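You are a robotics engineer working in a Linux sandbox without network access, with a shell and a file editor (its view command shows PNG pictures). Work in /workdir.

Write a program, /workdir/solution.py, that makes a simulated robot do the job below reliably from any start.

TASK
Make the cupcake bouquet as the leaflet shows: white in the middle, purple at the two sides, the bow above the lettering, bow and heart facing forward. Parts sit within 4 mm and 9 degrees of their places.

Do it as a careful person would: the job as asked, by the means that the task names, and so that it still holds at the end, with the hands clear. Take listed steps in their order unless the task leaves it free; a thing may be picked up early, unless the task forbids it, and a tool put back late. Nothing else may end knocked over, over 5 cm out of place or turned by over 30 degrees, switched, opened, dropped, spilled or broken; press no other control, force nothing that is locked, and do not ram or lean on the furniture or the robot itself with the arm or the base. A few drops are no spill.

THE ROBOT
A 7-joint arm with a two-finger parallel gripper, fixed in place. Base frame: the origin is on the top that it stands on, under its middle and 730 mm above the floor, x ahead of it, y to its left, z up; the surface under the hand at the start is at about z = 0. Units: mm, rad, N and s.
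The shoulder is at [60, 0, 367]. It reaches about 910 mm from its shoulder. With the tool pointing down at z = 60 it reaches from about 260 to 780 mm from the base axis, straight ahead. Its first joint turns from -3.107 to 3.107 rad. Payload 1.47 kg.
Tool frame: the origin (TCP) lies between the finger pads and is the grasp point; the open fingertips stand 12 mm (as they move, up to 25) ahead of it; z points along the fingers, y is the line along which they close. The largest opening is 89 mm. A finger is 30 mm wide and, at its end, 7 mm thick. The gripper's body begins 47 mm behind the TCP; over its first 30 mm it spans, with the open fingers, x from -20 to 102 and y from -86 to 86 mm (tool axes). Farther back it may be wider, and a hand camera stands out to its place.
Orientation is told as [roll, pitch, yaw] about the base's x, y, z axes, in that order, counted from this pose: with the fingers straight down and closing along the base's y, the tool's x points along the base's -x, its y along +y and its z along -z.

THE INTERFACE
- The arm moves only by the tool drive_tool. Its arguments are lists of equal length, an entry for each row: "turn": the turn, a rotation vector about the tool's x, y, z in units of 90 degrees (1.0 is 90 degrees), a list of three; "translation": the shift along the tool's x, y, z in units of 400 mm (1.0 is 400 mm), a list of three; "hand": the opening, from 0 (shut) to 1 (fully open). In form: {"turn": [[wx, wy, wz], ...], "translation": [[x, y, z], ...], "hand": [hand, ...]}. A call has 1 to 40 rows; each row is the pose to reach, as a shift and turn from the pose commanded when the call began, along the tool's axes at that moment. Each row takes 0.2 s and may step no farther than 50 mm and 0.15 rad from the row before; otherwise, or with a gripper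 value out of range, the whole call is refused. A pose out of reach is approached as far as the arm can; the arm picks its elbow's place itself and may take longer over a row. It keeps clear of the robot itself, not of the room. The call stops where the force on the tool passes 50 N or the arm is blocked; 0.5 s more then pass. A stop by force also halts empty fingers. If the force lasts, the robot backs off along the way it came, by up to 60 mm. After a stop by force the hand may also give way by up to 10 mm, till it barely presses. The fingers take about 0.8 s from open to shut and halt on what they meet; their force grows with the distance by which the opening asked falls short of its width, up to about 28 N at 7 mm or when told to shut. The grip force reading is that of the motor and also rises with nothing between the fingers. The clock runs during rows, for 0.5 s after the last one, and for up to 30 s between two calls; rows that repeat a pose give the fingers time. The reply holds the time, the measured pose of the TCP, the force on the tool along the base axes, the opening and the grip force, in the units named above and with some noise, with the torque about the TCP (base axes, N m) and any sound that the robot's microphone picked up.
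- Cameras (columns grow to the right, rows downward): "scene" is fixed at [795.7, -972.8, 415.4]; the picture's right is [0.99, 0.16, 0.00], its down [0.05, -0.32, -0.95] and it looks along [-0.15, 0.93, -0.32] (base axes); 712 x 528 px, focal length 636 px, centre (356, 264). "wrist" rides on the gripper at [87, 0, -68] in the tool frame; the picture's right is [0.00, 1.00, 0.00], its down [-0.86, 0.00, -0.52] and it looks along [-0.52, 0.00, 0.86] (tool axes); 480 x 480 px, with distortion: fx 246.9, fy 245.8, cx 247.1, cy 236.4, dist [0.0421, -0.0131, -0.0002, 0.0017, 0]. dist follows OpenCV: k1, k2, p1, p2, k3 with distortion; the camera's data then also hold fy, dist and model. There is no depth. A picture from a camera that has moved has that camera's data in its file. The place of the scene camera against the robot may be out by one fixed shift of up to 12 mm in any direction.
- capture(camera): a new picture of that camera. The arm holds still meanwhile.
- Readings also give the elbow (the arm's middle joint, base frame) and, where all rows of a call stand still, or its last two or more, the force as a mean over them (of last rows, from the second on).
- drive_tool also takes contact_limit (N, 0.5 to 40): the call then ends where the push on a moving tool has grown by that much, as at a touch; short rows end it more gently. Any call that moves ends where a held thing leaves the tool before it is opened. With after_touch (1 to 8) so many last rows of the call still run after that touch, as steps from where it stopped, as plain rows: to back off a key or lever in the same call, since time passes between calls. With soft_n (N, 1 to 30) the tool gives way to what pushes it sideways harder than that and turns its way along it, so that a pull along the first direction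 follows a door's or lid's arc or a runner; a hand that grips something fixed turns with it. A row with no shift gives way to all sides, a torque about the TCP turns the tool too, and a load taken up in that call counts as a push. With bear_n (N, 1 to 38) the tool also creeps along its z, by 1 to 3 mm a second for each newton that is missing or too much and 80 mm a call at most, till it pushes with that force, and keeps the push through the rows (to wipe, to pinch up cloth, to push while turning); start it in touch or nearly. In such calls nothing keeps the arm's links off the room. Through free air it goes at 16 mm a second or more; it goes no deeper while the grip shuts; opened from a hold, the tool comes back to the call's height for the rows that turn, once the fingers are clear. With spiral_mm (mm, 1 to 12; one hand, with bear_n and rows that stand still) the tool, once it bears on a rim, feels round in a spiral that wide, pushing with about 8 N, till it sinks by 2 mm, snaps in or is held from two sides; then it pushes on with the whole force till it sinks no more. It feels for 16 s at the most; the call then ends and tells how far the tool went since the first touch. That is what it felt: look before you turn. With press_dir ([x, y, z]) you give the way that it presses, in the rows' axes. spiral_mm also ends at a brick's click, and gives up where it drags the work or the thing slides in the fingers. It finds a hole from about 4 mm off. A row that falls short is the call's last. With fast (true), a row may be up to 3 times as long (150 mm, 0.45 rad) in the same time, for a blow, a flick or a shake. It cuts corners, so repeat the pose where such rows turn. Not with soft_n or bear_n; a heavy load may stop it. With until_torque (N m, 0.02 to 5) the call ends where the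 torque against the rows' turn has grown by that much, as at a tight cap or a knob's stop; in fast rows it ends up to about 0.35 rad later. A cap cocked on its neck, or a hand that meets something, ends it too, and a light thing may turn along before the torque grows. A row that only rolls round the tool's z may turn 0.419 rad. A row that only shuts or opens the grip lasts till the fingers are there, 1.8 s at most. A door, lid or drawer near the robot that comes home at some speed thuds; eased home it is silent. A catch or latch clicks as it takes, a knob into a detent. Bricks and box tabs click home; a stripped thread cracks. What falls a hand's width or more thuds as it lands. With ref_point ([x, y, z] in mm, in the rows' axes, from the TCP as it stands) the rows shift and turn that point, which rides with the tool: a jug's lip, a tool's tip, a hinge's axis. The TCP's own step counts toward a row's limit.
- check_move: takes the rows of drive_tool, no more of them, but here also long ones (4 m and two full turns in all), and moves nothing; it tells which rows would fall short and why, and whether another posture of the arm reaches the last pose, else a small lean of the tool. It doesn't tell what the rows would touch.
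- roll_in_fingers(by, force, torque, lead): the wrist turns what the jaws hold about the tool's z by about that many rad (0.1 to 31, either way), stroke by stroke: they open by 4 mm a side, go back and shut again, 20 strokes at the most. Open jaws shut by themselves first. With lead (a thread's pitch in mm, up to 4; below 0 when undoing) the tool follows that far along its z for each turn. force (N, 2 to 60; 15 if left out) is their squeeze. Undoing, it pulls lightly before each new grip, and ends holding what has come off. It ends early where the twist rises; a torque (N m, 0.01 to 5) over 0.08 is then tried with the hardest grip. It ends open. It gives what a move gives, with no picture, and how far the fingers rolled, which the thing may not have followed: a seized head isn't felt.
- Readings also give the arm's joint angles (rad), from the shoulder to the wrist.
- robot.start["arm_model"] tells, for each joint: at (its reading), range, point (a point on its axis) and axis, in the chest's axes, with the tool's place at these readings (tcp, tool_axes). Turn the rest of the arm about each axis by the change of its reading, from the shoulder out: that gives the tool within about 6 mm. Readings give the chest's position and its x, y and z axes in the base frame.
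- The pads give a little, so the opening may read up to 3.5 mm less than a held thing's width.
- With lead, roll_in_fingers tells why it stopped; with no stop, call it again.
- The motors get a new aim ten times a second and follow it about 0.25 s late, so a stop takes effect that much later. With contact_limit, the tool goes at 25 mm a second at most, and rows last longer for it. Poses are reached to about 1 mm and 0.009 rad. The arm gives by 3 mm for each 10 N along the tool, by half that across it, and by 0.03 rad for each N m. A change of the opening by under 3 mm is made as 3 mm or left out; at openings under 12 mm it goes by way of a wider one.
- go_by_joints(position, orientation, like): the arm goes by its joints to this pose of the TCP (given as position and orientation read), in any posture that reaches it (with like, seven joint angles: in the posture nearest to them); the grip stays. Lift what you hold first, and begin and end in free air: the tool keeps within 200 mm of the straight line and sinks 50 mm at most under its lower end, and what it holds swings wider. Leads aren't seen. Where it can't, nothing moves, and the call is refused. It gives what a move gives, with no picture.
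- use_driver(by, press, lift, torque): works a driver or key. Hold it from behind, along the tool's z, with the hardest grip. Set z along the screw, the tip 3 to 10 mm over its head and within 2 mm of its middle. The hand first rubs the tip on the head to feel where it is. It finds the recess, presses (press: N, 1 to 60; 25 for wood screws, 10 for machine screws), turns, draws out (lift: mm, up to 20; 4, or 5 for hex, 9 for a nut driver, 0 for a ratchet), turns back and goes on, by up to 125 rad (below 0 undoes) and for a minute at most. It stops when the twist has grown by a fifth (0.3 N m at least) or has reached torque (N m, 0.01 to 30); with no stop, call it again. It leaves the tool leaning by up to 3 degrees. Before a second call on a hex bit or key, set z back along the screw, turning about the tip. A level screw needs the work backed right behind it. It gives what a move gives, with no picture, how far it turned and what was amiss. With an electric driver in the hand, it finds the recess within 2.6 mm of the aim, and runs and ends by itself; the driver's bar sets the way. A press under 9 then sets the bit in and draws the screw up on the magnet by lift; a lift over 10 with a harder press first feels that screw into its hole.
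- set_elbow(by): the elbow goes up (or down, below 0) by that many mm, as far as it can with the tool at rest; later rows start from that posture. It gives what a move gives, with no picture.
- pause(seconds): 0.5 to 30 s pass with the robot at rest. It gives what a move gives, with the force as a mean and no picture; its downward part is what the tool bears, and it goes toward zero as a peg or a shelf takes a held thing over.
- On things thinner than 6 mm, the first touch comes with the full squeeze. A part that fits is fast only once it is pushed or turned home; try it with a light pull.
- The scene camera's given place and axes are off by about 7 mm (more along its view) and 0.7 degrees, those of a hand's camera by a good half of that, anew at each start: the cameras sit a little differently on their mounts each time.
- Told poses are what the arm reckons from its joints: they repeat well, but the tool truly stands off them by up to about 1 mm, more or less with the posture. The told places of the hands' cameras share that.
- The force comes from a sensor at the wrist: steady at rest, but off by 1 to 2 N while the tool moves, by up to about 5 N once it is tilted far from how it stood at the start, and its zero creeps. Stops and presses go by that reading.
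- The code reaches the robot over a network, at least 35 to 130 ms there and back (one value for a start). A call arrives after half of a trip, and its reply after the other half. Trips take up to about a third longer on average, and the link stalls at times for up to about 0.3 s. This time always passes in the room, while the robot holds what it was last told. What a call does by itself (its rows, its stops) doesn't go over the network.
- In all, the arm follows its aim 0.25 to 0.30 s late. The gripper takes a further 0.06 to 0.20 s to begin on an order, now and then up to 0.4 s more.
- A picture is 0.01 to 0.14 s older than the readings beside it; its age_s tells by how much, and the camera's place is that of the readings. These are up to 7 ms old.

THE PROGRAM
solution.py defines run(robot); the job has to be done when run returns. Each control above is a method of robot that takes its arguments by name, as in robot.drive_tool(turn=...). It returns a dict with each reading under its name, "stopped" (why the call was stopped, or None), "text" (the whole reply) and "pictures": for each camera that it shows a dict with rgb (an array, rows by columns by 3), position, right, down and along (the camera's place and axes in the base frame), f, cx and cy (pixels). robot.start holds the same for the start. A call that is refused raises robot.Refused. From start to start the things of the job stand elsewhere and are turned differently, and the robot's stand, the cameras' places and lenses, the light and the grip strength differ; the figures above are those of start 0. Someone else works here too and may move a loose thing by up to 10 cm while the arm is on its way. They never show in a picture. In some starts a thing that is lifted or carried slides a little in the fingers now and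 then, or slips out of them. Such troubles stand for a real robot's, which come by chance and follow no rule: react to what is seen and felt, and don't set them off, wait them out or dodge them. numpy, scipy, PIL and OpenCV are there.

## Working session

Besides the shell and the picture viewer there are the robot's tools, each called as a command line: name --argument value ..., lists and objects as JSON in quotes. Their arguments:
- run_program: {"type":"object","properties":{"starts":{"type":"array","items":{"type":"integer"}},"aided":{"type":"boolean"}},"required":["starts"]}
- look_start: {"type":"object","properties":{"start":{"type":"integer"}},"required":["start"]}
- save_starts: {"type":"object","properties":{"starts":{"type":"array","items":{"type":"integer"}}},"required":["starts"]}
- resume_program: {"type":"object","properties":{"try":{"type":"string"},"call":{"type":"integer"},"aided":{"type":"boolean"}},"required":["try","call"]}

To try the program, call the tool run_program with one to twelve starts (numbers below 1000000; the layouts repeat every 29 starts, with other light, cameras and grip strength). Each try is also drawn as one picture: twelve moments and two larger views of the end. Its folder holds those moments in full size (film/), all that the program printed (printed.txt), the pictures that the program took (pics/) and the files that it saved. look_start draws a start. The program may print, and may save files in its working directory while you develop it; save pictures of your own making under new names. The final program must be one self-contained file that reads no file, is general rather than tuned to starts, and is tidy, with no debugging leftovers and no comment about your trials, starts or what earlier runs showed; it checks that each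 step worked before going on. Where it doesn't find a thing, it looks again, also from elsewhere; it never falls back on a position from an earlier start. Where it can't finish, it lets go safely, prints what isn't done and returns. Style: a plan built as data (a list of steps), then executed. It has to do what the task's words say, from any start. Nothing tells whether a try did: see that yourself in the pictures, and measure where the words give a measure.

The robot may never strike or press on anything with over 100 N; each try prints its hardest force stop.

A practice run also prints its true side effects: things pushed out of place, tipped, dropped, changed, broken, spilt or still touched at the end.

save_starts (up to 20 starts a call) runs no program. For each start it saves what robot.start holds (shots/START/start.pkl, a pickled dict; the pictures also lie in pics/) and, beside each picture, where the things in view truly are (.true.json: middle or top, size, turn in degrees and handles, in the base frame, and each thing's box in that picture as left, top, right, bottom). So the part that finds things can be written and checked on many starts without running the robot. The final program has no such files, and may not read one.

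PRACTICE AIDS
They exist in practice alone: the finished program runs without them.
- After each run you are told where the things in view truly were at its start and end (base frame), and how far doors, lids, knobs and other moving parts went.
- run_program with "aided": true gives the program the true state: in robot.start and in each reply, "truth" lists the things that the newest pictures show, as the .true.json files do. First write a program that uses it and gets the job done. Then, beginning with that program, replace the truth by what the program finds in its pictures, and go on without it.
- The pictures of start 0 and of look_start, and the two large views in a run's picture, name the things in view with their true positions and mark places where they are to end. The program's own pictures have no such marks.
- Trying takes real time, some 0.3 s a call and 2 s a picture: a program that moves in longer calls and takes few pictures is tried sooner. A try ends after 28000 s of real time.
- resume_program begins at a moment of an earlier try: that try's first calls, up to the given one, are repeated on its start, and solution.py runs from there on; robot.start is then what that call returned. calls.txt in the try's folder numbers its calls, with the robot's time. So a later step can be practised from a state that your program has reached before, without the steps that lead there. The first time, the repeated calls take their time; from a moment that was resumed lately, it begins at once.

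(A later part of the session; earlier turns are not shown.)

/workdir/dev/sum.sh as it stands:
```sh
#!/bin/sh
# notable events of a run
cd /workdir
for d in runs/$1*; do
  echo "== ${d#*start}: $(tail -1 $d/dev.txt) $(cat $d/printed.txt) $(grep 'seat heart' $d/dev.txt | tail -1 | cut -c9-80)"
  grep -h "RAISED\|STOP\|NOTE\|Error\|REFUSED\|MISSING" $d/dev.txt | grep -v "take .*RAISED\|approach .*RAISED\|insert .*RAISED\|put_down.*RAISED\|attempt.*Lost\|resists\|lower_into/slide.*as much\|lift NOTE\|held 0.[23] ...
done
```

run_program --starts '[71,72,73,74,75,76,77,78,79,80,81,82]' --aided true

```text
start 71: the program ran to its end; ended at 684 s after 525 calls; force stops 0; side effects: none; picture: runs/047_start71/film.png
truly, at the start (base frame, mm): bouquet pot middle [355.0, -318.0, 59.0], turned 101.0 degrees; green stem cup middle [680.0, -64.0, 19.0], turned 159.0 degrees; green stem cup middle [658.0, -134.0, 16.0], turned 120.0 degrees; green stem cup middle [636.0, -391.0, 19.0], turned -72.0 degrees; green stem cup middle [570.0, -181.0, 29.0], turned -180.0 degrees; green stem cup middle [500.0, -181.0, 29.0], turned -180.0 degrees; green stem cup middle [451.0, -485.0, 19.0], turned 45.0 degrees; green stem cup middle [612.0, -255.0, 23.0], turned -95.0 degrees; white rose cupcake middle [89.0, -254.0, 28.0], turned 78.0 degrees; purple rose cupcake middle [5.0, -311.0, 28.0], turned 125.0 degrees; pink rose cupcake middle [326.0, -108.0, 24.0], turned -157.0 degrees; pink rose cupcake middle [-48.0, -224.0, 28.0], turned -141.0 degrees; purple rose cupcake middle [147.0, -360.0, 28.0], turned -66.0 degrees; pink rose cupcake middle [21.0, -239.0, 28.0], turned -47.0 degrees; pink rose cupcake middle [73.0, -326.0, 28.0], turned 0.0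 degrees; pink bow pick middle [710.0, -255.0, 55.0], turned -180.0 degrees
truly, at the end (base frame, mm): bouquet pot middle [355.0, -318.0, 59.0], turned 101.0 degrees; green stem cup middle [415.0, -340.0, 99.0], turned 154.0 degrees; green stem cup middle [352.0, -319.0, 117.0], turned -174.0 degrees; green stem cup middle [302.0, -362.0, 99.0], turned -119.0 degrees; green stem cup middle [365.0, -384.0, 99.0], turned 164.0 degrees; green stem cup middle [339.0, -254.0, 99.0], turned 137.0 degrees; green stem cup middle [289.0, -298.0, 99.0], turned -14.0 degrees; green stem cup middle [402.0, -275.0, 99.0], turned -140.0 degrees; white rose cupcake middle [354.0, -319.0, 145.0], turned 118.0 degrees; purple rose cupcake middle [336.0, -240.0, 124.0], turned -166.0 degrees; pink rose cupcake middle [276.0, -293.0, 124.0], turned 174.0 degrees; pink rose cupcake middle [428.0, -345.0, 124.0], turned -74.0 degrees; purple rose cupcake middle [367.0, -397.0, 124.0], turned -50.0 degrees; pink rose cupcake middle [412.0, -266.0, 124.0], turned 56.0 degrees; pink rose cupcake middle [292.0, -371.0, 124.0], turned 34.0 degrees; pink bow pick middle [447.0, -299.0, 112.0], turned 102.0 degrees

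start 72: the program ran to its end; ended at 654 s after 462 calls; force stops 0; side effects: none; picture: runs/047_start72/film.png
truly, at the start (base frame, mm): bouquet pot middle [405.0, -31.0, 59.0], turned -135.0 degrees; green stem cup middle [595.0, 361.0, 19.0], turned 149.0 degrees; green stem cup middle [678.0, 137.0, 29.0], turned -112.0 degrees; green stem cup middle [747.0, 110.0, 29.0], turned -112.0 degrees; green stem cup middle [652.0, 73.0, 29.0], turned -112.0 degrees; green stem cup middle [626.0, 8.0, 29.0], turned -112.0 degrees; green stem cup middle [662.0, -53.0, 15.0], turned -1.0 degrees; green stem cup middle [721.0, 45.0, 29.0], turned -112.0 degrees; white rose cupcake middle [209.0, -167.0, 28.0], turned 131.0 degrees; purple rose cupcake middle [273.0, -365.0, 24.0], turned 43.0 degrees; pink rose cupcake middle [261.0, -120.0, 28.0], turned -135.0 degrees; pink rose cupcake middle [104.0, -259.0, 28.0], turned -88.0 degrees; purple rose cupcake middle [493.0, -139.0, 24.0], turned -149.0 degrees; pink rose cupcake middle [156.0, -213.0, 28.0], turned 6.0 degrees; pink rose cupcake middle [287.0, -203.0, 28.0], turned 145.0 degrees; pink bow pick middle [773.0, 175.0, 55.0], turned -112.0 degrees
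truly, at the end (base frame, mm): bouquet pot middle [405.0, -31.0, 59.0], turned -135.0 degrees; green stem cup middle [425.0, -97.0, 99.0], turned 90.0 degrees; green stem cup middle [471.0, -50.0, 99.0], turned -95.0 degrees; green stem cup middle [407.0, -34.0, 117.0], turned -51.0 degrees; green stem cup middle [453.0, 14.0, 99.0], turned -44.0 degrees; green stem cup middle [360.0, -81.0, 99.0], turned 141.0 degrees; green stem cup middle [343.0, -17.0, 99.0], turned 65.0 degrees; green stem cup middle [389.0, 31.0, 99.0], turned -156.0 degrees; white rose cupcake middle [408.0, -34.0, 145.0], turned 166.0 degrees; purple rose cupcake middle [352.0, -91.0, 124.0], turned 132.0 degrees; pink rose cupcake middle [330.0, -13.0, 124.0], turned -52.0 degrees; pink rose cupcake middle [428.0, -111.0, 124.0], turned 16.0 degrees; purple rose cupcake middle [463.0, 24.0, 124.0], turned -72.0 degrees; pink rose cupcake middle [385.0, 43.0, 124.0], turned 55.0 degrees; pink rose cupcake middle [484.0, -53.0, 124.0], turned 122.0 degrees; pink bow pick middle [337.0, 34.0, 112.0], turned 45.0 degrees

start 73: the program ran to its end; ended at 676 s after 482 calls; force stops 0; side effects: none; picture: runs/047_start73/film.png
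truly, at the start (base frame, mm): bouquet pot middle [389.0, -32.0, 59.0], turned -131.0 degrees; green stem cup middle [617.0, 412.0, 27.0], turned -50.0 degrees; green stem cup middle [513.0, 279.0, 29.0], turned -126.0 degrees; green stem cup middle [573.0, 235.0, 29.0], turned -126.0 degrees; green stem cup middle [472.0, 223.0, 29.0], turned -126.0 degrees; green stem cup middle [430.0, 167.0, 29.0], turned -126.0 degrees; green stem cup middle [539.0, 116.0, 16.0], turned -122.0 degrees; green stem cup middle [686.0, 94.0, 19.0], turned -3.0 degrees; white rose cupcake middle [135.0, -175.0, 28.0], turned 147.0 degrees; purple rose cupcake middle [260.0, -325.0, 24.0], turned -133.0 degrees; pink rose cupcake middle [174.0, -117.0, 28.0], turned -119.0 degrees; pink rose cupcake middle [59.0, -292.0, 28.0], turned -72.0 degrees; purple rose cupcake middle [276.0, -155.0, 28.0], turned 164.0 degrees; pink rose cupcake middle [97.0, -234.0, 28.0], turned 22.0 degrees; pink rose cupcake middle [197.0, -216.0, 28.0], turned 69.0 degrees; pink bow pick middle [614.0, 292.0, 55.0], turned -126.0 degrees
truly, at the end (base frame, mm): bouquet pot middle [389.0, -32.0, 59.0], turned -131.0 degrees; green stem cup middle [370.0, 29.0, 99.0], turned 139.0 degrees; green stem cup middle [435.0, 16.0, 99.0], turned -161.0 degrees; green stem cup middle [392.0, -34.0, 117.0], turned 174.0 degrees; green stem cup middle [456.0, -47.0, 99.0], turned -121.0 degrees; green stem cup middle [347.0, -84.0, 99.0], turned 140.0 degrees; green stem cup middle [326.0, -21.0, 99.0], turned 95.0 degrees; green stem cup middle [412.0, -97.0, 99.0], turned -12.0 degrees; white rose cupcake middle [391.0, -34.0, 145.0], turned -121.0 degrees; purple rose cupcake middle [444.0, 27.0, 124.0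], turned -52.0 degrees; pink rose cupcake middle [313.0, -18.0, 124.0], turned -24.0 degrees; pink rose cupcake middle [469.0, -50.0, 124.0], turned 20.0 degrees; purple rose cupcake middle [338.0, -94.0, 124.0], turned 153.0 degrees; pink rose cupcake middle [366.0, 42.0, 124.0], turned 150.0 degrees; pink rose cupcake middle [416.0, -110.0, 124.0], turned 102.0 degrees; pink bow pick middle [318.0, 30.0, 112.0], turned -131.0 degrees

start 74: the program ran to its end; ended at 661 s after 455 calls; force stops 0; side effects: none; picture: runs/047_start74/film.png
truly, at the start (base frame, mm): bouquet pot middle [288.0, -364.0, 59.0], turned -3.0 degrees; green stem cup middle [680.0, -155.0, 20.0], turned 8.0 degrees; green stem cup middle [586.0, -78.0, 19.0], turned -94.0 degrees; green stem cup middle [589.0, -267.0, 29.0], turned -179.0 degrees; green stem cup middle [577.0, -165.0, 20.0], turned -40.0 degrees; green stem cup middle [488.0, -81.0, 19.0], turned -60.0 degrees; green stem cup middle [422.0, -261.0, 20.0], turned -170.0 degrees; green stem cup middle [519.0, -269.0, 29.0], turned -179.0 degrees; white rose cupcake middle [70.0, -186.0, 28.0], turned 90.0 degrees; purple rose cupcake middle [16.0, -359.0, 24.0], turned -67.0 degrees; pink rose cupcake middle [308.0, -181.0, 24.0], turned -63.0 degrees; pink rose cupcake middle [-70.0, -186.0, 28.0], turned -129.0 degrees; purple rose cupcake middle [140.0, -260.0, 28.0], turned -82.0 degrees; pink rose cupcake middle [0.0, -186.0, 28.0], turned -35.0 degrees; pink rose cupcake middle [70.0, -260.0, 28.0], turned 12.0 degrees; pink bow pick middle [659.0, -265.0, 55.0], turned -179.0 degrees
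truly, at the end (base frame, mm): bouquet pot middle [288.0, -364.0, 59.0], turned -3.0 degrees; green stem cup middle [318.0, -420.0, 99.0], turned -98.0 degrees; green stem cup middle [325.0, -305.0, 99.0], turned -164.0 degrees; green stem cup middle [252.0, -417.0, 99.0], turned 89.0 degrees; green stem cup middle [288.0, -361.0, 117.0], turned -62.0 degrees; green stem cup middle [258.0, -302.0, 99.0], turned -48.0 degrees; green stem cup middle [354.0, -365.0, 99.0], turned 75.0 degrees; green stem cup middle [222.0, -357.0, 99.0], turned 109.0 degrees; white rose cupcake middle [289.0, -361.0, 145.0], turned 106.0 degrees; purple rose cupcake middle [209.0, -356.0, 124.0], turned -39.0 degrees; pink rose cupcake middle [332.0, -294.0, 124.0], turned -64.0 degrees; pink rose cupcake middle [245.0, -429.0, 124.0], turned -44.0 degrees; purple rose cupcake middle [368.0, -365.0, 124.0], turned -29.0 degrees; pink rose cupcake middle [324.0, -433.0, 124.0], turned -38.0 degrees; pink rose cupcake middle [253.0, -289.0, 124.0], turned 83.0 degrees; pink bow pick middle [283.0, -458.0, 112.0], turned 177.0 degrees

start 75: the program ran to its end; ended at 684 s after 498 calls; force stops 0; side effects: none; picture: runs/047_start75/film.png
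truly, at the start (base frame, mm): bouquet pot middle [518.0, -143.0, 59.0], turned 140.0 degrees; green stem cup middle [219.0, 14.0, 19.0], turned 156.0 degrees; green stem cup middle [335.0, 154.0, 29.0], turned -56.0 degrees; green stem cup middle [397.0, 195.0, 29.0], turned -56.0 degrees; green stem cup middle [248.0, -105.0, 19.0], turned 165.0 degrees; green stem cup middle [323.0, -233.0, 19.0], turned -121.0 degrees; green stem cup middle [515.0, 76.0, 20.0], turned 102.0 degrees; green stem cup middle [435.0, 137.0, 29.0], turned -56.0 degrees; white rose cupcake middle [600.0, -384.0, 28.0], turned -154.0 degrees; purple rose cupcake middle [697.0, -414.0, 28.0], turned -107.0 degrees; pink rose cupcake middle [569.0, -321.0, 28.0], turned -60.0 degrees; pink rose cupcake middle [714.0, -502.0, 28.0], turned -93.0 degrees; purple rose cupcake middle [636.0, -289.0, 28.0], turned 34.0 degrees; pink rose cupcake middle [631.0, -447.0, 28.0], turned 81.0 degrees; pink rose cupcake middle [709.0, -200.0, 24.0], turned 117.0 degrees; pink bow pick middle [358.0, 253.0, 55.0], turned -56.0 degrees
truly, at the end (base frame, mm): bouquet pot middle [518.0, -143.0, 59.0], turned 140.0 degrees; green stem cup middle [517.0, -145.0, 117.0], turned 113.0 degrees; green stem cup middle [505.0, -211.0, 99.0], turned -100.0 degrees; green stem cup middle [568.0, -187.0, 99.0], turned -156.0 degrees; green stem cup middle [527.0, -80.0, 99.0], turned 168.0 degrees; green stem cup middle [454.0, -168.0, 99.0], turned -135.0 degrees; green stem cup middle [578.0, -122.0, 99.0], turned -175.0 degrees; green stem cup middle [465.0, -103.0, 99.0], turned -51.0 degrees; white rose cupcake middle [517.0, -145.0, 145.0], turned -151.0 degrees; purple rose cupcake middle [455.0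, -94.0, 124.0], turned -125.0 degrees; pink rose cupcake middle [503.0, -224.0, 124.0], turned -67.0 degrees; pink rose cupcake middle [530.0, -66.0, 124.0], turned 63.0 degrees; purple rose cupcake middle [578.0, -196.0, 124.0], turned 73.0 degrees; pink rose cupcake middle [591.0, -117.0, 124.0], turned 144.0 degrees; pink rose cupcake middle [441.0, -172.0, 124.0], turned 52.0 degrees; pink bow pick middle [578.0, -71.0, 112.0], turned -40.0 degrees

start 76: the program ran to its end; ended at 694 s after 484 calls; force stops 0; side effects: cb cake4 broken; picture: runs/047_start76/film.png
truly, at the start (base frame, mm): bouquet pot middle [351.0, -438.0, 59.0], turned -83.0 degrees; green stem cup middle [797.0, -230.0, 27.0], turned 172.0 degrees; green stem cup middle [722.0, -264.0, 23.0], turned 92.0 degrees; green stem cup middle [665.0, -309.0, 29.0], turned -177.0 degrees; green stem cup middle [591.0, -239.0, 29.0], turned -177.0 degrees; green stem cup middle [521.0, -243.0, 29.0], turned -177.0 degrees; green stem cup middle [501.0, -410.0, 19.0], turned -78.0 degrees; green stem cup middle [562.0, -313.0, 27.0], turned 172.0 degrees; white rose cupcake middle [116.0, -212.0, 28.0], turned 80.0 degrees; purple rose cupcake middle [23.0, -325.0, 26.0], turned 96.0 degrees; pink rose cupcake middle [185.0, -224.0, 28.0], turned 174.0 degrees; pink rose cupcake middle [-22.0, -189.0, 28.0], turned -139.0 degrees; purple rose cupcake middle [173.0, -297.0, 28.0], turned -92.0 degrees; pink rose cupcake middle [47.0, -201.0, 28.0], turned -45.0 degrees; pink rose cupcake middle [136.0, -411.0, 24.0], turned -147.0 degrees; pink bow pick middle [734.0, -305.0, 55.0], turned -177.0 degrees
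truly, at the end (base frame, mm): bouquet pot middle [351.0, -439.0, 59.0], turned -83.0 degrees; green stem cup middle [301.0, -478.0, 99.0], turned 15.0 degrees; green stem cup middle [354.0, -438.0, 117.0], turned 5.0 degrees; green stem cup middle [415.0, -464.0, 99.0], turned -151.0 degrees; green stem cup middle [407.0, -398.0, 99.0], turned 100.0 degrees; green stem cup middle [346.0, -372.0, 99.0], turned 174.0 degrees; green stem cup middle [362.0, -504.0, 99.0], turned 3.0 degrees; green stem cup middle [293.0, -413.0, 99.0], turned 75.0 degrees; white rose cupcake middle [354.0, -437.0, 145.0], turned 102.0 degrees; purple rose cupcake middle [364.0, -518.0, 124.0], turned -112.0 degrees; pink rose cupcake middle [428.0, -469.0, 124.0], turned 48.0 degrees; pink rose cupcake middle [280.0, -408.0, 124.0], turned -57.0 degrees; purple rose cupcake middle [344.0, -359.0, 124.0], turned -58.0 degrees; pink rose cupcake middle [291.0, -487.0, 124.0], turned 61.0 degrees; pink rose cupcake middle [418.0, -390.0, 124.0], turned -83.0 degrees; pink bow pick middle [258.0, -450.0, 112.0], turned -83.0 degrees

start 77: the program ran to its end; ended at 645 s after 465 calls; force stops 0; side effects: none; picture: runs/047_start77/film.png
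truly, at the start (base frame, mm): bouquet pot middle [461.0, -60.0, 59.0], turned -141.0 degrees; green stem cup middle [661.0, 315.0, 20.0], turned 35.0 degrees; green stem cup middle [616.0, 218.0, 29.0], turned -135.0 degrees; green stem cup middle [642.0, 132.0, 23.0], turned -16.0 degrees; green stem cup middle [566.0, 169.0, 29.0], turned -135.0 degrees; green stem cup middle [355.0, 183.0, 19.0], turned 33.0 degrees; green stem cup middle [569.0, 67.0, 29.0], turned -135.0 degrees; green stem cup middle [665.0, -23.0, 19.0], turned -61.0 degrees; white rose cupcake middle [219.0, -129.0, 28.0], turned 129.0 degrees; purple rose cupcake middle [197.0, -256.0, 28.0], turned -96.0 degrees; pink rose cupcake middle [273.0, -85.0, 28.0], turned -137.0 degrees; pink rose cupcake middle [110.0, -217.0, 28.0], turned -90.0 degrees; purple rose cupcake middle [346.0, -181.0, 27.0], turned -7.0 degrees; pink rose cupcake middle [164.0, -173.0, 28.0], turned 4.0 degrees; pink rose cupcake middle [320.0, -294.0, 24.0], turned 67.0 degrees; pink bow pick middle [718.0, 216.0, 55.0], turned -135.0 degrees
truly, at the end (base frame, mm): bouquet pot middle [461.0, -60.0, 59.0], turned -141.0 degrees; green stem cup middle [401.0, -38.0, 99.0], turned 44.0 degrees; green stem cup middle [525.0, -86.0, 99.0], turned -141.0 degrees; green stem cup middle [463.0, -62.0, 117.0], turned -139.0 degrees; green stem cup middle [473.0, -128.0, 99.0], turned -167.0 degrees; green stem cup middle [515.0, -20.0, 99.0], turned -45.0 degrees; green stem cup middle [411.0, -104.0, 99.0], turned -144.0 degrees; green stem cup middle [453.0, 4.0, 99.0], turned 8.0 degrees; white rose cupcake middle [462.0, -61.0, 145.0], turned 171.0 degrees; purple rose cupcake middle [400.0, -112.0, 124.0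], turned -12.0 degrees; pink rose cupcake middle [451.0, 17.0, 124.0], turned 82.0 degrees; pink rose cupcake middle [477.0, -141.0, 124.0], turned 26.0 degrees; purple rose cupcake middle [525.0, -11.0, 124.0], turned 67.0 degrees; pink rose cupcake middle [388.0, -33.0, 124.0], turned 82.0 degrees; pink rose cupcake middle [538.0, -91.0, 124.0], turned -10.0 degrees; pink bow pick middle [403.0, 14.0, 112.0], turned 39.0 degrees

start 78: the program ran to its end; ended at 827 s after 560 calls; force stops 0; side effects: none; picture: runs/047_start78/film.png
truly, at the start (base frame, mm): bouquet pot middle [397.0, -415.0, 59.0], turned 174.0 degrees; green stem cup middle [706.0, -145.0, 19.0], turned 74.0 degrees; green stem cup middle [690.0, -281.0, 29.0], turned -180.0 degrees; green stem cup middle [690.0, -355.0, 29.0], turned -180.0 degrees; green stem cup middle [620.0, -281.0, 29.0], turned -180.0 degrees; green stem cup middle [550.0, -281.0, 29.0], turned -180.0 degrees; green stem cup middle [565.0, -448.0, 19.0], turned 165.0 degrees; green stem cup middle [590.0, -545.0, 19.0], turned 88.0 degrees; white rose cupcake middle [125.0, -267.0, 28.0], turned 98.0 degrees; purple rose cupcake middle [124.0, -494.0, 24.0], turned -72.0 degrees; pink rose cupcake middle [194.0, -257.0, 28.0], turned -168.0 degrees; pink rose cupcake middle [-50.0, -343.0, 27.0], turned 100.0 degrees; purple rose cupcake middle [204.0, -330.0, 28.0], turned -74.0 degrees; pink rose cupcake middle [55.0, -277.0, 28.0], turned -27.0 degrees; pink rose cupcake middle [221.0, -517.0, 24.0], turned 120.0 degrees; pink bow pick middle [760.0, -355.0, 55.0], turned -180.0 degrees
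truly, at the end (base frame, mm): bouquet pot middle [397.0, -415.0, 59.0], turned 174.0 degrees; green stem cup middle [436.0, -365.0, 99.0], turned 33.0 degrees; green stem cup middle [370.0, -358.0, 99.0], turned 93.0 degrees; green stem cup middle [396.0, -418.0, 117.0], turned -145.0 degrees; green stem cup middle [462.0, -426.0, 99.0], turned -134.0 degrees; green stem cup middle [331.0, -411.0, 99.0], turned 157.0 degrees; green stem cup middle [357.0, -472.0, 99.0], turned 157.0 degrees; green stem cup middle [423.0, -479.0, 99.0], turned 126.0 degrees; white rose cupcake middle [396.0, -418.0, 145.0], turned 104.0 degrees; purple rose cupcake middle [317.0, -410.0, 124.0], turned -70.0 degrees; pink rose cupcake middle [349.0, -483.0, 124.0], turned 176.0 degrees; pink rose cupcake middle [443.0, -354.0, 124.0], turned 165.0 degrees; purple rose cupcake middle [476.0, -428.0, 124.0], turned -136.0 degrees; pink rose cupcake middle [364.0, -346.0, 124.0], turned 99.0 degrees; pink rose cupcake middle [429.0, -491.0, 124.0], turned -155.0 degrees; pink bow pick middle [406.0, -322.0, 112.0], turned -6.0 degrees

start 79: the program ran to its end; ended at 767 s after 523 calls; force stops 0; side effects: none; picture: runs/047_start79/film.png
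truly, at the start (base frame, mm): bouquet pot middle [373.0, -149.0, 59.0], turned -87.0 degrees; green stem cup middle [787.0, -200.0, 27.0], turned 149.0 degrees; green stem cup middle [660.0, -188.0, 20.0], turned 170.0 degrees; green stem cup middle [662.0, -289.0, 29.0], turned 176.0 degrees; green stem cup middle [598.0, -12.0, 19.0], turned 5.0 degrees; green stem cup middle [544.0, -101.0, 19.0], turned -162.0 degrees; green stem cup middle [522.0, -280.0, 29.0], turned 176.0 degrees; green stem cup middle [592.0, -285.0, 29.0], turned 176.0 degrees; white rose cupcake middle [170.0, -186.0, 28.0], turned 90.0 degrees; purple rose cupcake middle [78.0, -310.0, 26.0], turned 39.0 degrees; pink rose cupcake middle [240.0, -186.0, 28.0], turned -176.0 degrees; pink rose cupcake middle [-59.0, -242.0, 24.0], turned 111.0 degrees; purple rose cupcake middle [240.0, -260.0, 28.0], turned -82.0 degrees; pink rose cupcake middle [100.0, -186.0, 28.0], turned -35.0 degrees; pink rose cupcake middle [246.0, -362.0, 24.0], turned -157.0 degrees; pink bow pick middle [732.0, -294.0, 55.0], turned 176.0 degrees
truly, at the end (base frame, mm): bouquet pot middle [334.0, -71.0, 59.0], turned -84.0 degrees; green stem cup middle [283.0, -110.0, 99.0], turned -66.0 degrees; green stem cup middle [336.0, -71.0, 117.0], turned -161.0 degrees; green stem cup middle [276.0, -45.0, 99.0], turned -11.0 degrees; green stem cup middle [398.0, -97.0, 99.0], turned 25.0 degrees; green stem cup middle [329.0, -5.0, 99.0], turned -133.0 degrees; green stem cup middle [344.0, -137.0, 99.0], turned -6.0 degrees; green stem cup middle [390.0, -31.0, 99.0], turned -100.0 degrees; white rose cupcake middle [336.0, -72.0, 145.0], turned 113.0 degrees; purple rose cupcake middle [346.0, -151.0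, 124.0], turned 98.0 degrees; pink rose cupcake middle [401.0, -23.0, 124.0], turned -161.0 degrees; pink rose cupcake middle [264.0, -39.0, 124.0], turned -126.0 degrees; purple rose cupcake middle [328.0, 8.0, 124.0], turned -33.0 degrees; pink rose cupcake middle [272.0, -118.0, 124.0], turned 19.0 degrees; pink rose cupcake middle [409.0, -103.0, 124.0], turned -149.0 degrees; pink bow pick middle [240.0, -83.0, 112.0], turned -82.0 degrees

start 80: the program ran to its end; ended at 627 s after 470 calls; force stops 0; side effects: none; picture: runs/047_start80/film.png
truly, at the start (base frame, mm): bouquet pot middle [299.0, 33.0, 59.0], turned 49.0 degrees; green stem cup middle [530.0, 322.0, 19.0], turned 125.0 degrees; green stem cup middle [446.0, 275.0, 19.0], turned -161.0 degrees; green stem cup middle [598.0, 166.0, 29.0], turned -135.0 degrees; green stem cup middle [496.0, 169.0, 29.0], turned -135.0 degrees; green stem cup middle [446.0, 120.0, 29.0], turned -135.0 degrees; green stem cup middle [568.0, -128.0, 19.0], turned -24.0 degrees; green stem cup middle [548.0, 117.0, 29.0], turned -135.0 degrees; white rose cupcake middle [150.0, -155.0, 28.0], turned 137.0 degrees; purple rose cupcake middle [271.0, -399.0, 24.0], turned -48.0 degrees; pink rose cupcake middle [198.0, -104.0, 28.0], turned -129.0 degrees; pink rose cupcake middle [54.0, -256.0, 28.0], turned -82.0 degrees; purple rose cupcake middle [394.0, -193.0, 24.0], turned 149.0 degrees; pink rose cupcake middle [102.0, -206.0, 28.0], turned 12.0 degrees; pink rose cupcake middle [296.0, -297.0, 24.0], turned 53.0 degrees; pink bow pick middle [647.0, 216.0, 55.0], turned -135.0 degrees
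truly, at the end (base frame, mm): bouquet pot middle [299.0, 33.0, 59.0], turned 49.0 degrees; green stem cup middle [253.0, -15.0, 99.0], turned 128.0 degrees; green stem cup middle [362.0, 23.0, 99.0], turned -114.0 degrees; green stem cup middle [297.0, 35.0, 117.0], turned -12.0 degrees; green stem cup middle [232.0, 48.0, 99.0], turned -12.0 degrees; green stem cup middle [275.0, 98.0, 99.0], turned 176.0 degrees; green stem cup middle [340.0, 86.0, 99.0], turned -11.0 degrees; green stem cup middle [319.0, -27.0, 99.0], turned -143.0 degrees; white rose cupcake middle [298.0, 34.0, 145.0], turned -162.0 degrees; purple rose cupcake middle [349.0, 97.0, 124.0], turned 40.0 degrees; pink rose cupcake middle [375.0, 20.0, 124.0], turned -28.0 degrees; pink rose cupcake middle [218.0, 50.0, 124.0], turned 123.0 degrees; purple rose cupcake middle [245.0, -25.0, 124.0], turned 127.0 degrees; pink rose cupcake middle [322.0, -40.0, 124.0], turned 111.0 degrees; pink rose cupcake middle [270.0, 111.0, 124.0], turned -151.0 degrees; pink bow pick middle [370.0, -29.0, 112.0], turned -131.0 degrees

start 81: the program ran to its end; ended at 623 s after 451 calls; force stops 0; side effects: none; picture: runs/047_start81/film.png
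truly, at the start (base frame, mm): bouquet pot middle [395.0, 50.0, 59.0], turned 131.0 degrees; green stem cup middle [718.0, 309.0, 27.0], turned 92.0 degrees; green stem cup middle [616.0, 218.0, 29.0], turned -135.0 degrees; green stem cup middle [706.0, -72.0, 19.0], turned 96.0 degrees; green stem cup middle [566.0, 169.0, 29.0], turned -135.0 degrees; green stem cup middle [517.0, 119.0, 29.0], turned -135.0 degrees; green stem cup middle [582.0, -13.0, 19.0], turned -170.0 degrees; green stem cup middle [707.0, 46.0, 19.0], turned 141.0 degrees; white rose cupcake middle [186.0, -133.0, 28.0], turned 132.0 degrees; purple rose cupcake middle [256.0, -347.0, 24.0], turned 15.0 degrees; pink rose cupcake middle [291.0, -99.0, 28.0], turned 23.0 degrees; pink rose cupcake middle [81.0, -289.0, 27.0], turned -29.0 degrees; purple rose cupcake middle [342.0, -163.0, 26.0], turned -21.0 degrees; pink rose cupcake middle [133.0, -179.0, 28.0], turned 7.0 degrees; pink rose cupcake middle [291.0, -264.0, 24.0], turned 56.0 degrees; pink bow pick middle [718.0, 216.0, 55.0], turned -135.0 degrees
truly, at the end (base frame, mm): bouquet pot middle [395.0, 50.0, 59.0], turned 131.0 degrees; green stem cup middle [392.0, 48.0, 117.0], turned -30.0 degrees; green stem cup middle [371.0, -15.0, 99.0], turned -175.0 degrees; green stem cup middle [458.0, 61.0, 99.0], turned 149.0 degrees; green stem cup middle [327.0, 35.0, 99.0], turned -138.0 degrees; green stem cup middle [349.0, 98.0, 99.0], turned -166.0 degrees; green stem cup middle [414.0, 111.0, 99.0], turned -140.0 degrees; green stem cup middle [436.0, -2.0, 99.0], turned 128.0 degrees; white rose cupcake middle [392.0, 49.0, 145.0], turned -84.0 degrees; purple rose cupcake middle [340.0, 108.0, 124.0], turned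 83.0 degrees; pink rose cupcake middle [471.0, 63.0, 124.0], turned 53.0 degrees; pink rose cupcake middle [314.0, 32.0, 124.0], turned 60.0 degrees; purple rose cupcake middle [445.0, -13.0, 124.0], turned 27.0 degrees; pink rose cupcake middle [418.0, 124.0, 124.0], turned 89.0 degrees; pink rose cupcake middle [366.0, -28.0, 124.0], turned 67.0 degrees; pink bow pick middle [465.0, 112.0, 112.0], turned -48.0 degrees

start 82: the program ran to its end; ended at 631 s after 459 calls; force stops 0; side effects: none; picture: runs/047_start82/film.png
truly, at the start (base frame, mm): bouquet pot middle [298.0, 211.0, 59.0], turned -96.0 degrees; green stem cup middle [124.0, 502.0, 19.0], turned 87.0 degrees; green stem cup middle [102.0, 370.0, 19.0], turned -91.0 degrees; green stem cup middle [405.0, 522.0, 29.0], turned -89.0 degrees; green stem cup middle [332.0, 452.0, 29.0], turned -89.0 degrees; green stem cup middle [102.0, 275.0, 19.0], turned -91.0 degrees; green stem cup middle [407.0, 382.0, 29.0], turned -89.0 degrees; green stem cup middle [406.0, 452.0, 29.0], turned -89.0 degrees; white rose cupcake middle [234.0, -39.0, 28.0], turned 177.0 degrees; purple rose cupcake middle [404.0, -108.0, 24.0], turned 10.0 degrees; pink rose cupcake middle [237.0, 31.0, 28.0], turned -89.0 degrees; pink rose cupcake middle [272.0, -234.0, 26.0], turned 172.0 degrees; purple rose cupcake middle [361.0, 55.0, 26.0], turned 73.0 degrees; pink rose cupcake middle [230.0, -108.0, 28.0], turned 52.0 degrees; pink rose cupcake middle [439.0, -29.0, 24.0], turned 80.0 degrees; pink bow pick middle [405.0, 592.0, 55.0], turned -89.0 degrees
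truly, at the end (base frame, mm): bouquet pot middle [298.0, 211.0, 59.0], turned -96.0 degrees; green stem cup middle [355.0, 172.0, 99.0], turned 35.0 degrees; green stem cup middle [302.0, 211.0, 117.0], turned -128.0 degrees; green stem cup middle [248.0, 250.0, 99.0], turned 54.0 degrees; green stem cup middle [362.0, 238.0, 99.0], turned -37.0 degrees; green stem cup middle [241.0, 184.0, 99.0], turned -69.0 degrees; green stem cup middle [294.0, 145.0, 99.0], turned 163.0 degrees; green stem cup middle [309.0, 277.0, 99.0], turned -38.0 degrees; white rose cupcake middle [302.0, 211.0, 145.0], turned -124.0 degrees; purple rose cupcake middle [293.0, 130.0, 124.0], turned 55.0 degrees; pink rose cupcake middle [228.0, 179.0, 124.0], turned 9.0 degrees; pink rose cupcake middle [375.0, 243.0, 124.0], turned -74.0 degrees; purple rose cupcake middle [310.0, 290.0, 124.0], turned 105.0 degrees; pink rose cupcake middle [237.0, 259.0, 124.0], turned 127.0 degrees; pink rose cupcake middle [366.0, 163.0, 124.0], turned 141.0 degrees; pink bow pick middle [205.0, 221.0, 112.0], turned 84.0 degrees
```

```bash
cd /workdir && dev/sum.sh 047 160 | head -80; cat src/70_grips.py | head -150
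```

```text
== 71: real 1024 cpu 95 calls 526 pics 153  heart back 3 score 0.68 tilt 1.1 1.2 [-2.57  0.11  0.53] 
   held 0.47 43.9 2.3 [ 7.79  0.1  -4.99] [ 0.01 -1.1  -0.01] NOTE
271 STOP fetch/take/close_on/grip stopped in row 1: the held thing left the tool
   held 0.59 43.6 1.8 [1.21 0.04 2.94] [ 0.07 -1.3  -0.02] NOTE
c371 p114 sight [<white cupcake [  91.6 -267.6   32. ] t0.1> [V V]] RAISED Lost('the white cupcake is not where it was')
374 REFUSED execute/recover/find_missing/views_of/go/travel/<genexpr>/swing it found no way there; nothing moved [  99. -325.  314.] [-1.4  -0.65 -0.05  2.7  -0
376 REFUSED execute/recover/find_missing/views_of/go/travel/<genexpr>/swing/swing it found no way there; nothing moved [  99. -325.  314.] [-1.4  -0.65 -0.05  2
379 REFUSED execute/recover/find_missing/views_of/go/travel/<genexpr>/swing it found no way there; nothing moved [  99. -325.  314.] [-1.4  -0.65 -0.05  2.7  -0
382 REFUSED execute/recover/find_missing/views_of/go/travel/<genexpr>/swing it found no way there; nothing moved [ 138. -233.  314.] [-1.37 -0.74 -0.03  2.69  0
383 REFUSED execute/recover/find_missing/views_of/go/travel/<genexpr>/swing/swing it found no way there; nothing moved [ 117. -281.  311.] [-1.41 -0.69 -0.02  2
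384 REFUSED execute/recover/find_missing/views_of/go/travel/<genexpr>/swing/swing/swing it found no way there; nothing moved [ 107. -303.  312.] [-1.43 -0.67 -0
385 REFUSED execute/recover/find_missing/views_of/go/travel/<genexpr>/swing/swing/swing/swing it found no way there; nothing moved [ 103. -314.  313.] [-1.44 -0
386 REFUSED execute/recover/find_missing/views_of/go/travel/<genexpr>/swing it found no way there; nothing moved [  99. -325.  375.] [-1.4  -0.69 -0.05  2.55 -0
388 REFUSED execute/recover/find_missing/views_of/go/travel/<genexpr>/swing it found no way there; nothing moved [ 138. -233.  374.] [-1.42 -0.75  0.01  2.53  0
389 REFUSED execute/recover/find_missing/views_of/go/travel/<genexpr>/swing/swing it found no way there; nothing moved [ 118. -281.  372.] [-1.47 -0.72  0.03  2
390 REFUSED execute/recover/find_missing/views_of/go/travel/<genexpr>/swing/swing/swing it found no way there; nothing moved [ 108. -304.  373.] [-1.49 -0.7   0
391 REFUSED execute/recover/find_missing/views_of/go/travel/<genexpr>/swing/swing/swing/swing it found no way there; nothing moved [ 104. -315.  374.] [-1.5  -0
392 REFUSED execute/recover/find_missing/views_of/go/travel/<genexpr>/swing it found no way there; nothing moved [ 138. -233.  444.] [-1.35 -0.73 -0.05  2.31  0
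393 REFUSED execute/recover/find_missing/views_of/go/travel/<genexpr>/swing/swing it found no way there; nothing moved [ 121. -284.  407.] [-1.43 -0.71 -0.    2
394 REFUSED execute/recover/find_missing/views_of/go/travel/<genexpr>/swing/swing/swing it found no way there; nothing moved [ 110. -306.  390.] [-1.47 -0.7   0
395 REFUSED execute/recover/find_missing/views_of/go/travel/<genexpr>/swing/swing/swing/swing it found no way there; nothing moved [ 105. -316.  383.] [-1.49 -0
397 REFUSED execute/recover/find_missing/views_of/go/travel/<genexpr>/swing it found no way there; nothing moved [ 138. -233.  314.] [-1.37 -0.74 -0.03  2.69  0
399 REFUSED execute/recover/find_missing/views_of/go/travel/<genexpr>/swing/swing it found no way there; nothing moved [ 138. -233.  314.] [-1.37 -0.74 -0.03  2
401 REFUSED execute/recover/find_missing/views_of/go/travel/<genexpr>/swing/swing/swing it found no way there; nothing moved [ 138. -233.  314.] [-1.37 -0.74 -0
402 REFUSED execute/recover/find_missing/views_of/go/travel/<genexpr>/swing/swing/swing/swing it found no way there; nothing moved [ 141. -253.  334.] [-1.33 -0
403 REFUSED execute/recover/find_missing/views_of/go/travel/<genexpr>/swing it found no way there; nothing moved [  38. -245.  314.] [-1.53 -0.73  0.03  2.69 -0
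404 REFUSED execute/recover/find_missing/views_of/go/travel/<genexpr>/swing/swing it found no way there; nothing moved [  91. -263.  331.] [-1.41 -0.67 -0.02  2
405 REFUSED execute/recover/find_missing/views_of/go/travel/<genexpr>/swing/swing/swing it found no way there; nothing moved [ 118. -269.  341.] [-1.35 -0.64 -0
407 REFUSED execute/recover/find_missing/views_of/go/travel/<genexpr>/swing/swing/swing/swing it found no way there; nothing moved [ 118. -269.  341.] [-1.35 -0
408 REFUSED execute/recover/find_missing/views_of/go/travel/<genexpr>/swing/swing/swing/swing/swing it found no way there; nothing moved [ 124. -270.  344.] [-1
409 REFUSED execute/recover/find_missing/views_of/go/travel/<genexpr>/swing it found no way there; nothing moved [ 131. -272.  406.] [-1.37 -0.63 -0.01  2.36  0
411 REFUSED execute/recover/find_missing/views_of/go/travel/<genexpr>/swing it found no way there; nothing moved [  38. -245.  374.] [-1.48 -0.75 -0.01  2.53 -0
412 REFUSED execute/recover/find_missing/views_of/go/travel/<genexpr>/swing/swing it found no way there; nothing moved [  84. -260.  389.] [-1.41 -0.69 -0.02  2
413 REFUSED execute/recover/find_missing/views_of/go/travel/<genexpr>/swing/swing/swing it found no way there; nothing moved [ 107. -266.  397.] [-1.37 -0.66 -0
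415 REFUSED execute/recover/find_missing/views_of/go/travel/<genexpr>/swing/swing/swing/swing it found no way there; nothing moved [ 107. -266.  397.] [-1.37 -0
416 REFUSED execute/recover/find_missing/views_of/go/travel/<genexpr>/swing/swing/swing/swing/swing it found no way there; nothing moved [ 113. -267.  400.] [-1
418 REFUSED execute/recover/find_missing/views_of/go/travel/<genexpr>/swing it found no way there; nothing moved [  38. -245.  314.] [-1.53 -0.73  0.03  2.69 -0
MISSING ['white cupcake']
== 72: real 981 cpu 85 calls 463 pics 140  heart back 3 score 0.71 tilt 2.3 2.3 [-4.15 -0.35  0.07] 
237 STOP fetch/take/close_on/grip stopped in row 1: the held thing left the tool
262 STOP fetch/take/close_on/grip stopped in row 1: the held thing left the tool
310 STOP fetch/take/close_on/grip stopped in row 1: the held thing left the tool
338 STOP fetch/set_aside/take/close_on/grip stopped in row 1: the held thing left the tool
358 STOP fetch/take/close_on/grip stopped in row 1: the held thing left the tool
   held 0.48 43.9 2.5 [ 7.    0.1  -4.21] [ 0.01 -2.78 -0.01] NOTE
   held 0.58 43.9 2.3 [-5.85  0.3   4.05] [-0.05 -4.49  0.02] NOTE
389 STOP fetch/take/close_on/grip stopped in row 1: the held thing left the tool
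== 73: real 970 cpu 85 calls 483 pics 147  heart back 3 score 0.62 tilt 0.5 0.5 [-0.81 -0.02  0.11] 
c215 p73 sight [<purple cupcake [ 261.4 -324.8   27.4] t0.0> [V V]] RAISED Lost('the purple cupcake is not where it was')
381 REFUSED insert/hover_over/go_to_work/go/travel/<genexpr>/swing it found no way there; nothing moved [ 694. -136.  563.] [ 0.14  0.08 -0.14  1.77  1.64 -0.25
384 REFUSED insert/hover_over/go_to_work/go/travel/<genexpr>/swing it found no way there; nothing moved [ 496. -193.  529.] [ 0.19 -0.2  -0.19  1.93  2.19 -0.81
== 74: real 980 cpu 82 calls 456 pics 140  heart back 3 score 0.63 tilt 0.5 0.5 [-0.09 -0.04  0.44] 
233 STOP fetch/take/withdraw/slide stopped in row 5: the held thing left the tool
253 STOP fetch/take/close_on/grip stopped in row 1: the held thing left the tool
280 STOP fetch/take/close_on/grip stopped in row 1: the held thing left the tool
305 STOP fetch/take/close_on/grip stopped in row 1: the held thing left the tool
354 STOP fetch/take/close_on/grip stopped in row 1: the held thing left the tool
== 75: real 1014 cpu 88 calls 499 pics 155  heart back 3 score 0.62 tilt 0.3 0.6 [0.03 0.18 0.06] 
   held 0.66 43.7 1.8 [-2.68 -0.17  1.25] [ -0.01 -38.32   0.23] NOTE
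248 STOP insert/lower_into/slide stopped in row 10: the held thing left the tool
   seat purple cupcake right 1 score 0.04 tilt 0.1 0.1 [ 0.02  0.43 -0.02] NOTE
   seat purple cupcake right 3 score 0.04 tilt 0.3 0.3 [-0.24  0.77  0.48] NOTE
c259 p84 check_seat [purple cupcake@right [V]] RAISED Lost('the purple cupcake is not where it was')
   on pot NOTE purple cupcake 0.5742536290609643 [ 76.53   1.32 132.78] [ 0.19 -0.27  0.94]
   held 0.66 44.5 1.2 [ 3.72 -0.16 -1.74] [-0.01 -9.09  0.07] NOTE
389 STOP insert/put_down/let_down/slide stopped in row 35: TOUCH
c391 p123 attempt [pink cupcake@front right] RAISED Trouble('the pink cupcake needs another grip')
== 76: real 1019 cpu 92 calls 485 pics 143  heart back 3 score 0.67 tilt 1.2 1.2 [-2.19 -0.79 -0.08] 
168 REFUSED insert/hover_over/go_to_work/go/travel/<genexpr>/swing it found no way there; nothing moved [ 273. -496.  247.] [-1.21  0.85  0.    1.01  0.09  1.83
   held 0.90 48.0 25.1 [ 3.54 -0.18 -4.2 ] [ 0.01 -2.28 -0.  ] NOTE
250 STOP fetch/take/close_on/grip stopped in row 1: the held thing left the tool
   held 0.74 43.7 2.1 [ 2.52  0.4  -1.07] [ -0.02 -11.26   0.07] NOTE
c261 p81 attempt [purple cupcake@right] RAISED Trouble('the purple cupcake needs another grip')
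271 STOP fetch/take/close_on/grip stopped in row 1: the held thing left the tool
296 STOP fetch/take/close_on/grip stopped in row 1: the held thing left the tool
353 STOP fetch/take/close_on/grip stopped in row 1: the held thing left the tool
376 STOP fetch/take/close_on/grip stopped in row 1: the held thing left the tool
402 STOP fetch/take/close_on/grip stopped in row 1: the held thing left the tool
463 REFUSED insert/hover_over/go_to_work/go/travel/<genexpr>/swing it found no way there; nothing moved [ 299. -413.  488.] [-1.5  -0.2   0.19  1.93  0.62  1.27
== 77: real 959 cpu 89 calls 466 pics 145  heart back 3 score 0.69 tilt 0.1 0.4 [-0.3  -0.41 -0.02] 


# ---------------------------------------------------------------- choosing grips

Hold = namedtuple('Hold', [
    'cost',
    'width',  # of the part, between the pads
    'turn',  # of that line from the part's y, in degrees
    'height',  # of that line on the part
    'lean',  # how far the fingers may lean from the part's axis, in degrees
    'spots',  # where the line may meet the pads: off their middle and behind their ends, the best first
    'squeeze'])  # the openings to ask for, one after the other
HOLDS = {
    CUP: [Hold(0, 50, 0, 28.2, 90, ((0, 6),), (52, 42)),
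          Hold(10, 50, 0, 28.2, 135, ((0, 6), (-10, 5), (10, 5)), (52, 42))],
    HEART: [Hold(0, 12, 0, 117, 90, ((0, 13), (0, 6)), (15, 0)),
            Hold(3, 50, 90, 122, 135, ((0, 10), (0, 4), (-11, 4), (11, 4)), (53, 42))],
    BOW: [Hold(0, 14, 0, 78, 90, ((0, 12), (0, 6)), (17, 0)),
          Hold(3, 55, 90, 78, 135, ((0, 10), (0, 4), (-11, 4), (11, 4)), (58, 47))],
    **{kind: [Hold(0, 48, 0, 29, 90, ((0, 12), (0, 8)), (52, 46.1, 42.7)),
              Hold(10, 48, 0, 29, 135, ((0, 12), (0, 6), (-9, 6), (9, 6)), (52, 46.1, 42.7))] for kind in CUPCAKES}}
SET_DOWN = {CUP: (0, 50, 90), HEART: (90,), BOW: (90,),  # the tilts, in degrees, at which a part may be set down
            **{kind: (0, 76, 108) for kind in CUPCAKES}}
HOVER, LIFT = 70.0, 50.0
RELEASE = 9.0  # how much wider than a part the fingers open to let it go

Grip = namedtuple('Grip', 'cost hold tool opening posture')  # `tool` is told in the part's frame


def symmetries(kind):
    return turn(2, around(2 if kind in PICKS else 24))


def on_pot(thing):
    return lowest(thing) > 50


def way_out(thing):
    """A part that stands in a socket is drawn out along its axis, any other straight up."""
    return thing.axis if on_pot(thing) and thing.tilt < 40 * DEG else Z


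def freeing(thing):
    """The stroke that takes a part out of its socket, or just off the table."""
    socketed = on_pot(thing) or thing.kind not in CUPCAKES and thing.tilt < 12 * DEG
    return way_out(thing) * (SEAT_DEPTH[thing.kind] + 6 if socketed else 8)


def lifts(thing, tool, hand, others):
    """The strokes that free a gripped part and take it up, past whatever overhangs it or the hand."""
    points = np.vstack([part.points[::2] for part in thing.kind.parts])
    centres, radii = np.r_[apply(thing.pose, points), apply(tool, hand[:, :3])], np.r_[0 * points[:, 0], hand[:, 3]]
    first, straight = freeing(thing), way_out(thing) * LIFT
    ends = np.r_[[straight, -HOVER * tool[:3, 2]], lathe((20, LIFT), (45, LIFT), (45, first[2] + 20), sides=12)]
    tracks = np.r_[np.linspace(first, ends, 6)[1:], [ends + 25 * Z, ends + 50 * Z]]
    gaps = np.minimum(clearance(centres + tracks[:, :, None], radii, others), 9)
    merit = gaps[:5].min(0) + gaps.mean(0) / 2 - norm(ends - straight, axis=1) / 20
    best = np.argmax(merit - 100 * np.isnan(postures(pose(ends) @ tool)[:, 0]))
    return [first, ends[best] - first] if best else [straight]


def lying_poses(kind, place, tilt):
    """Poses in which a part with this tilt just touches the table at a place."""
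    things = [resting(kind, np.r_[place, 0], yaw, tilt) for yaw in around(8 if tilt else 1)]
    return [pose(-lowest(thing) * Z) @ thing.pose for thing in things]


def stroke_costs(tools, strokes, hand, things):
    """The cost of working at each tool pose, going there and away straight along the strokes.

    It is infinite where that cannot be done. Also gives the postures at the first stroke's far end.
    """
    costs, hovers = np.full(len(tools), np.inf), np.zeros((len(tools), 7))
    gap = clearance(hand[:, :3] @ tools[:, :3, :3].transpose(0, 2, 1) + tools[:, None, :3, 3], hand[:, 3], things)
    left = np.flatnonzero(gap > 1.5)
    q = postures(tools[left])
    left, q = left[np.isfinite(q[:, 0])], q[np.isfinite(q[:, 0])]
    costs[left] = awkwardness(q)
    for stroke in strokes[::-1]:
        hovers[left] = postures((pose(stroke) @ tools)[left], near=q)
        smooth = np.abs(hovers[left] - q).max(1) < 0.8
        costs[left[~smooth]] = np.inf
        left, q = left[smooth], q[smooth]
        costs[left] += 0.5 * awkwardness(hovers[left])
        for share in (0, 0.15, 0.35, 0.65, 1):
            gap[left] = np.minimum(gap[left], clearance(*robot_balls(q + (hovers[left] - q) * share, hand), things))
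    return np.where(gap > 1.2, costs + 15 / np.maximum(gap, 1), np.inf), hovers


def placings(kind, grips, width, targets, things):
    """For each grip, each target pose and each turn that leaves the part looking the same:
    the part's pose, the cost of putting it there and the posture from which to do so."""
    ends = np.concatenate([target @ symmetries(kind) for target in targets])
    outward = np.repeat([way_out(Thing(kind, target)) for target in targets], len(symmetries(kind)), 0)
    hand = np.r_[hand_balls(width + RELEASE), hand_balls(width - 5)]
    costs, hovers = stroke_costs((ends @ grips[:, None]).reshape(-1, 4, 4),
                                 [np.tile(outward * HOVER, (len(grips), 1))], hand, things)
    return ends, costs.reshape(len(grips), -1), hovers.reshape(len(grips), -1, 7)


def useful_grips(kind, targets, things, hold):
    """The grips of a hold with which a part can be put at one of the targets, and at what cost."""
    options = [(*spot, lean * DEG) for spot in hold.spots for lean in range(-hold.lean, hold.lean + 1, 15)]
    sides, depths, leans = np.transpose(options)
    grips = (pose(hold.height * Z, about(2, hold.turn * DEG) @ DOWN_AXES) @ turn(1, leans)
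             @ pose(np.outer(sides, X) + np.outer(depths - fingertip(hold.width - 2), Z)))
    costs = hold.cost + placings(kind, grips, hold.width, targets, things)[1].min(1)
    blind = leans < -20 * DEG  # the part hides its own foot from the camera
    costs += (leans / 0.6) ** 2 + 0.4 * (depths[0] - depths) + 0.5 * np.abs(sides) + (6 if kind in PICKS else 1) * blind
    return grips[np.isfinite(costs)], costs[np.isfinite(costs)]


def taking_costs(thing, grips, opening, eye, others):
    """The cost of taking a part with each grip, and the posture from which to go in."""
    tools, hand = thing.pose @ grips, hand_balls(opening)
    back = -HOVER * tools[:, :3, 2]
    costs, hovers = stroke_costs(tools, [back, freeing(thing)], hand, others)
    costs[clearance(hand[:, :3] @ tools[:, :3, :3].transpose(0, 2, 1) + tools[:, None, :3, 3], hand[:, 3], [thing]) < 1] = np.inf
    sights = tools[:, :3, :3] @ eye + tools[:, :3, 3] + back - thing.middle
    hidden = clearance(thing.middle + sights[:, None] * np.linspace(0.25, 1, 8)[:, None], 8, others) < 0
    return costs + 6 * hidden, hovers


def best_grip(thing, useful, eye, others, failed):
    """The best of the grips that `useful` gives for each hold, unlike the tool poses that have failed; or None."""
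    best, least = None, np.inf
    for hold in HOLDS[thing.kind]:
        if least < hold.cost + 4 or not len(useful(hold)[0]):
            continue
        grips, later = useful(hold)
        grips = (symmetries(thing.kind) @ grips[:, None]).reshape(-1, 4, 4)
        extra = np.repeat(later, len(symmetries(thing.kind))) + sum(8 * alike(thing.pose @ grips, tool) for tool in failed)
        for spare, tight in ((16, 0), (8, 3)):
            if least > extra.min() + tight + 1:
                costs, hovers = taking_costs(thing, grips, hold.width + spare, eye, others)
                costs += extra + tight
                i = costs.argmin()
                if costs[i] < least:
                    best, least = Grip(costs[i], hold, grips[i], hold.width + spare, hovers[i]), costs[i]
    return best


def alike(tools, tool):
    return (norm(tools[:, :3, 3] - tool[:3, 3], axis=1) < 25) & (norm(tools[:, :3, :3] - tool[:3, :3], axis=(1, 2)) < 0.5)
```

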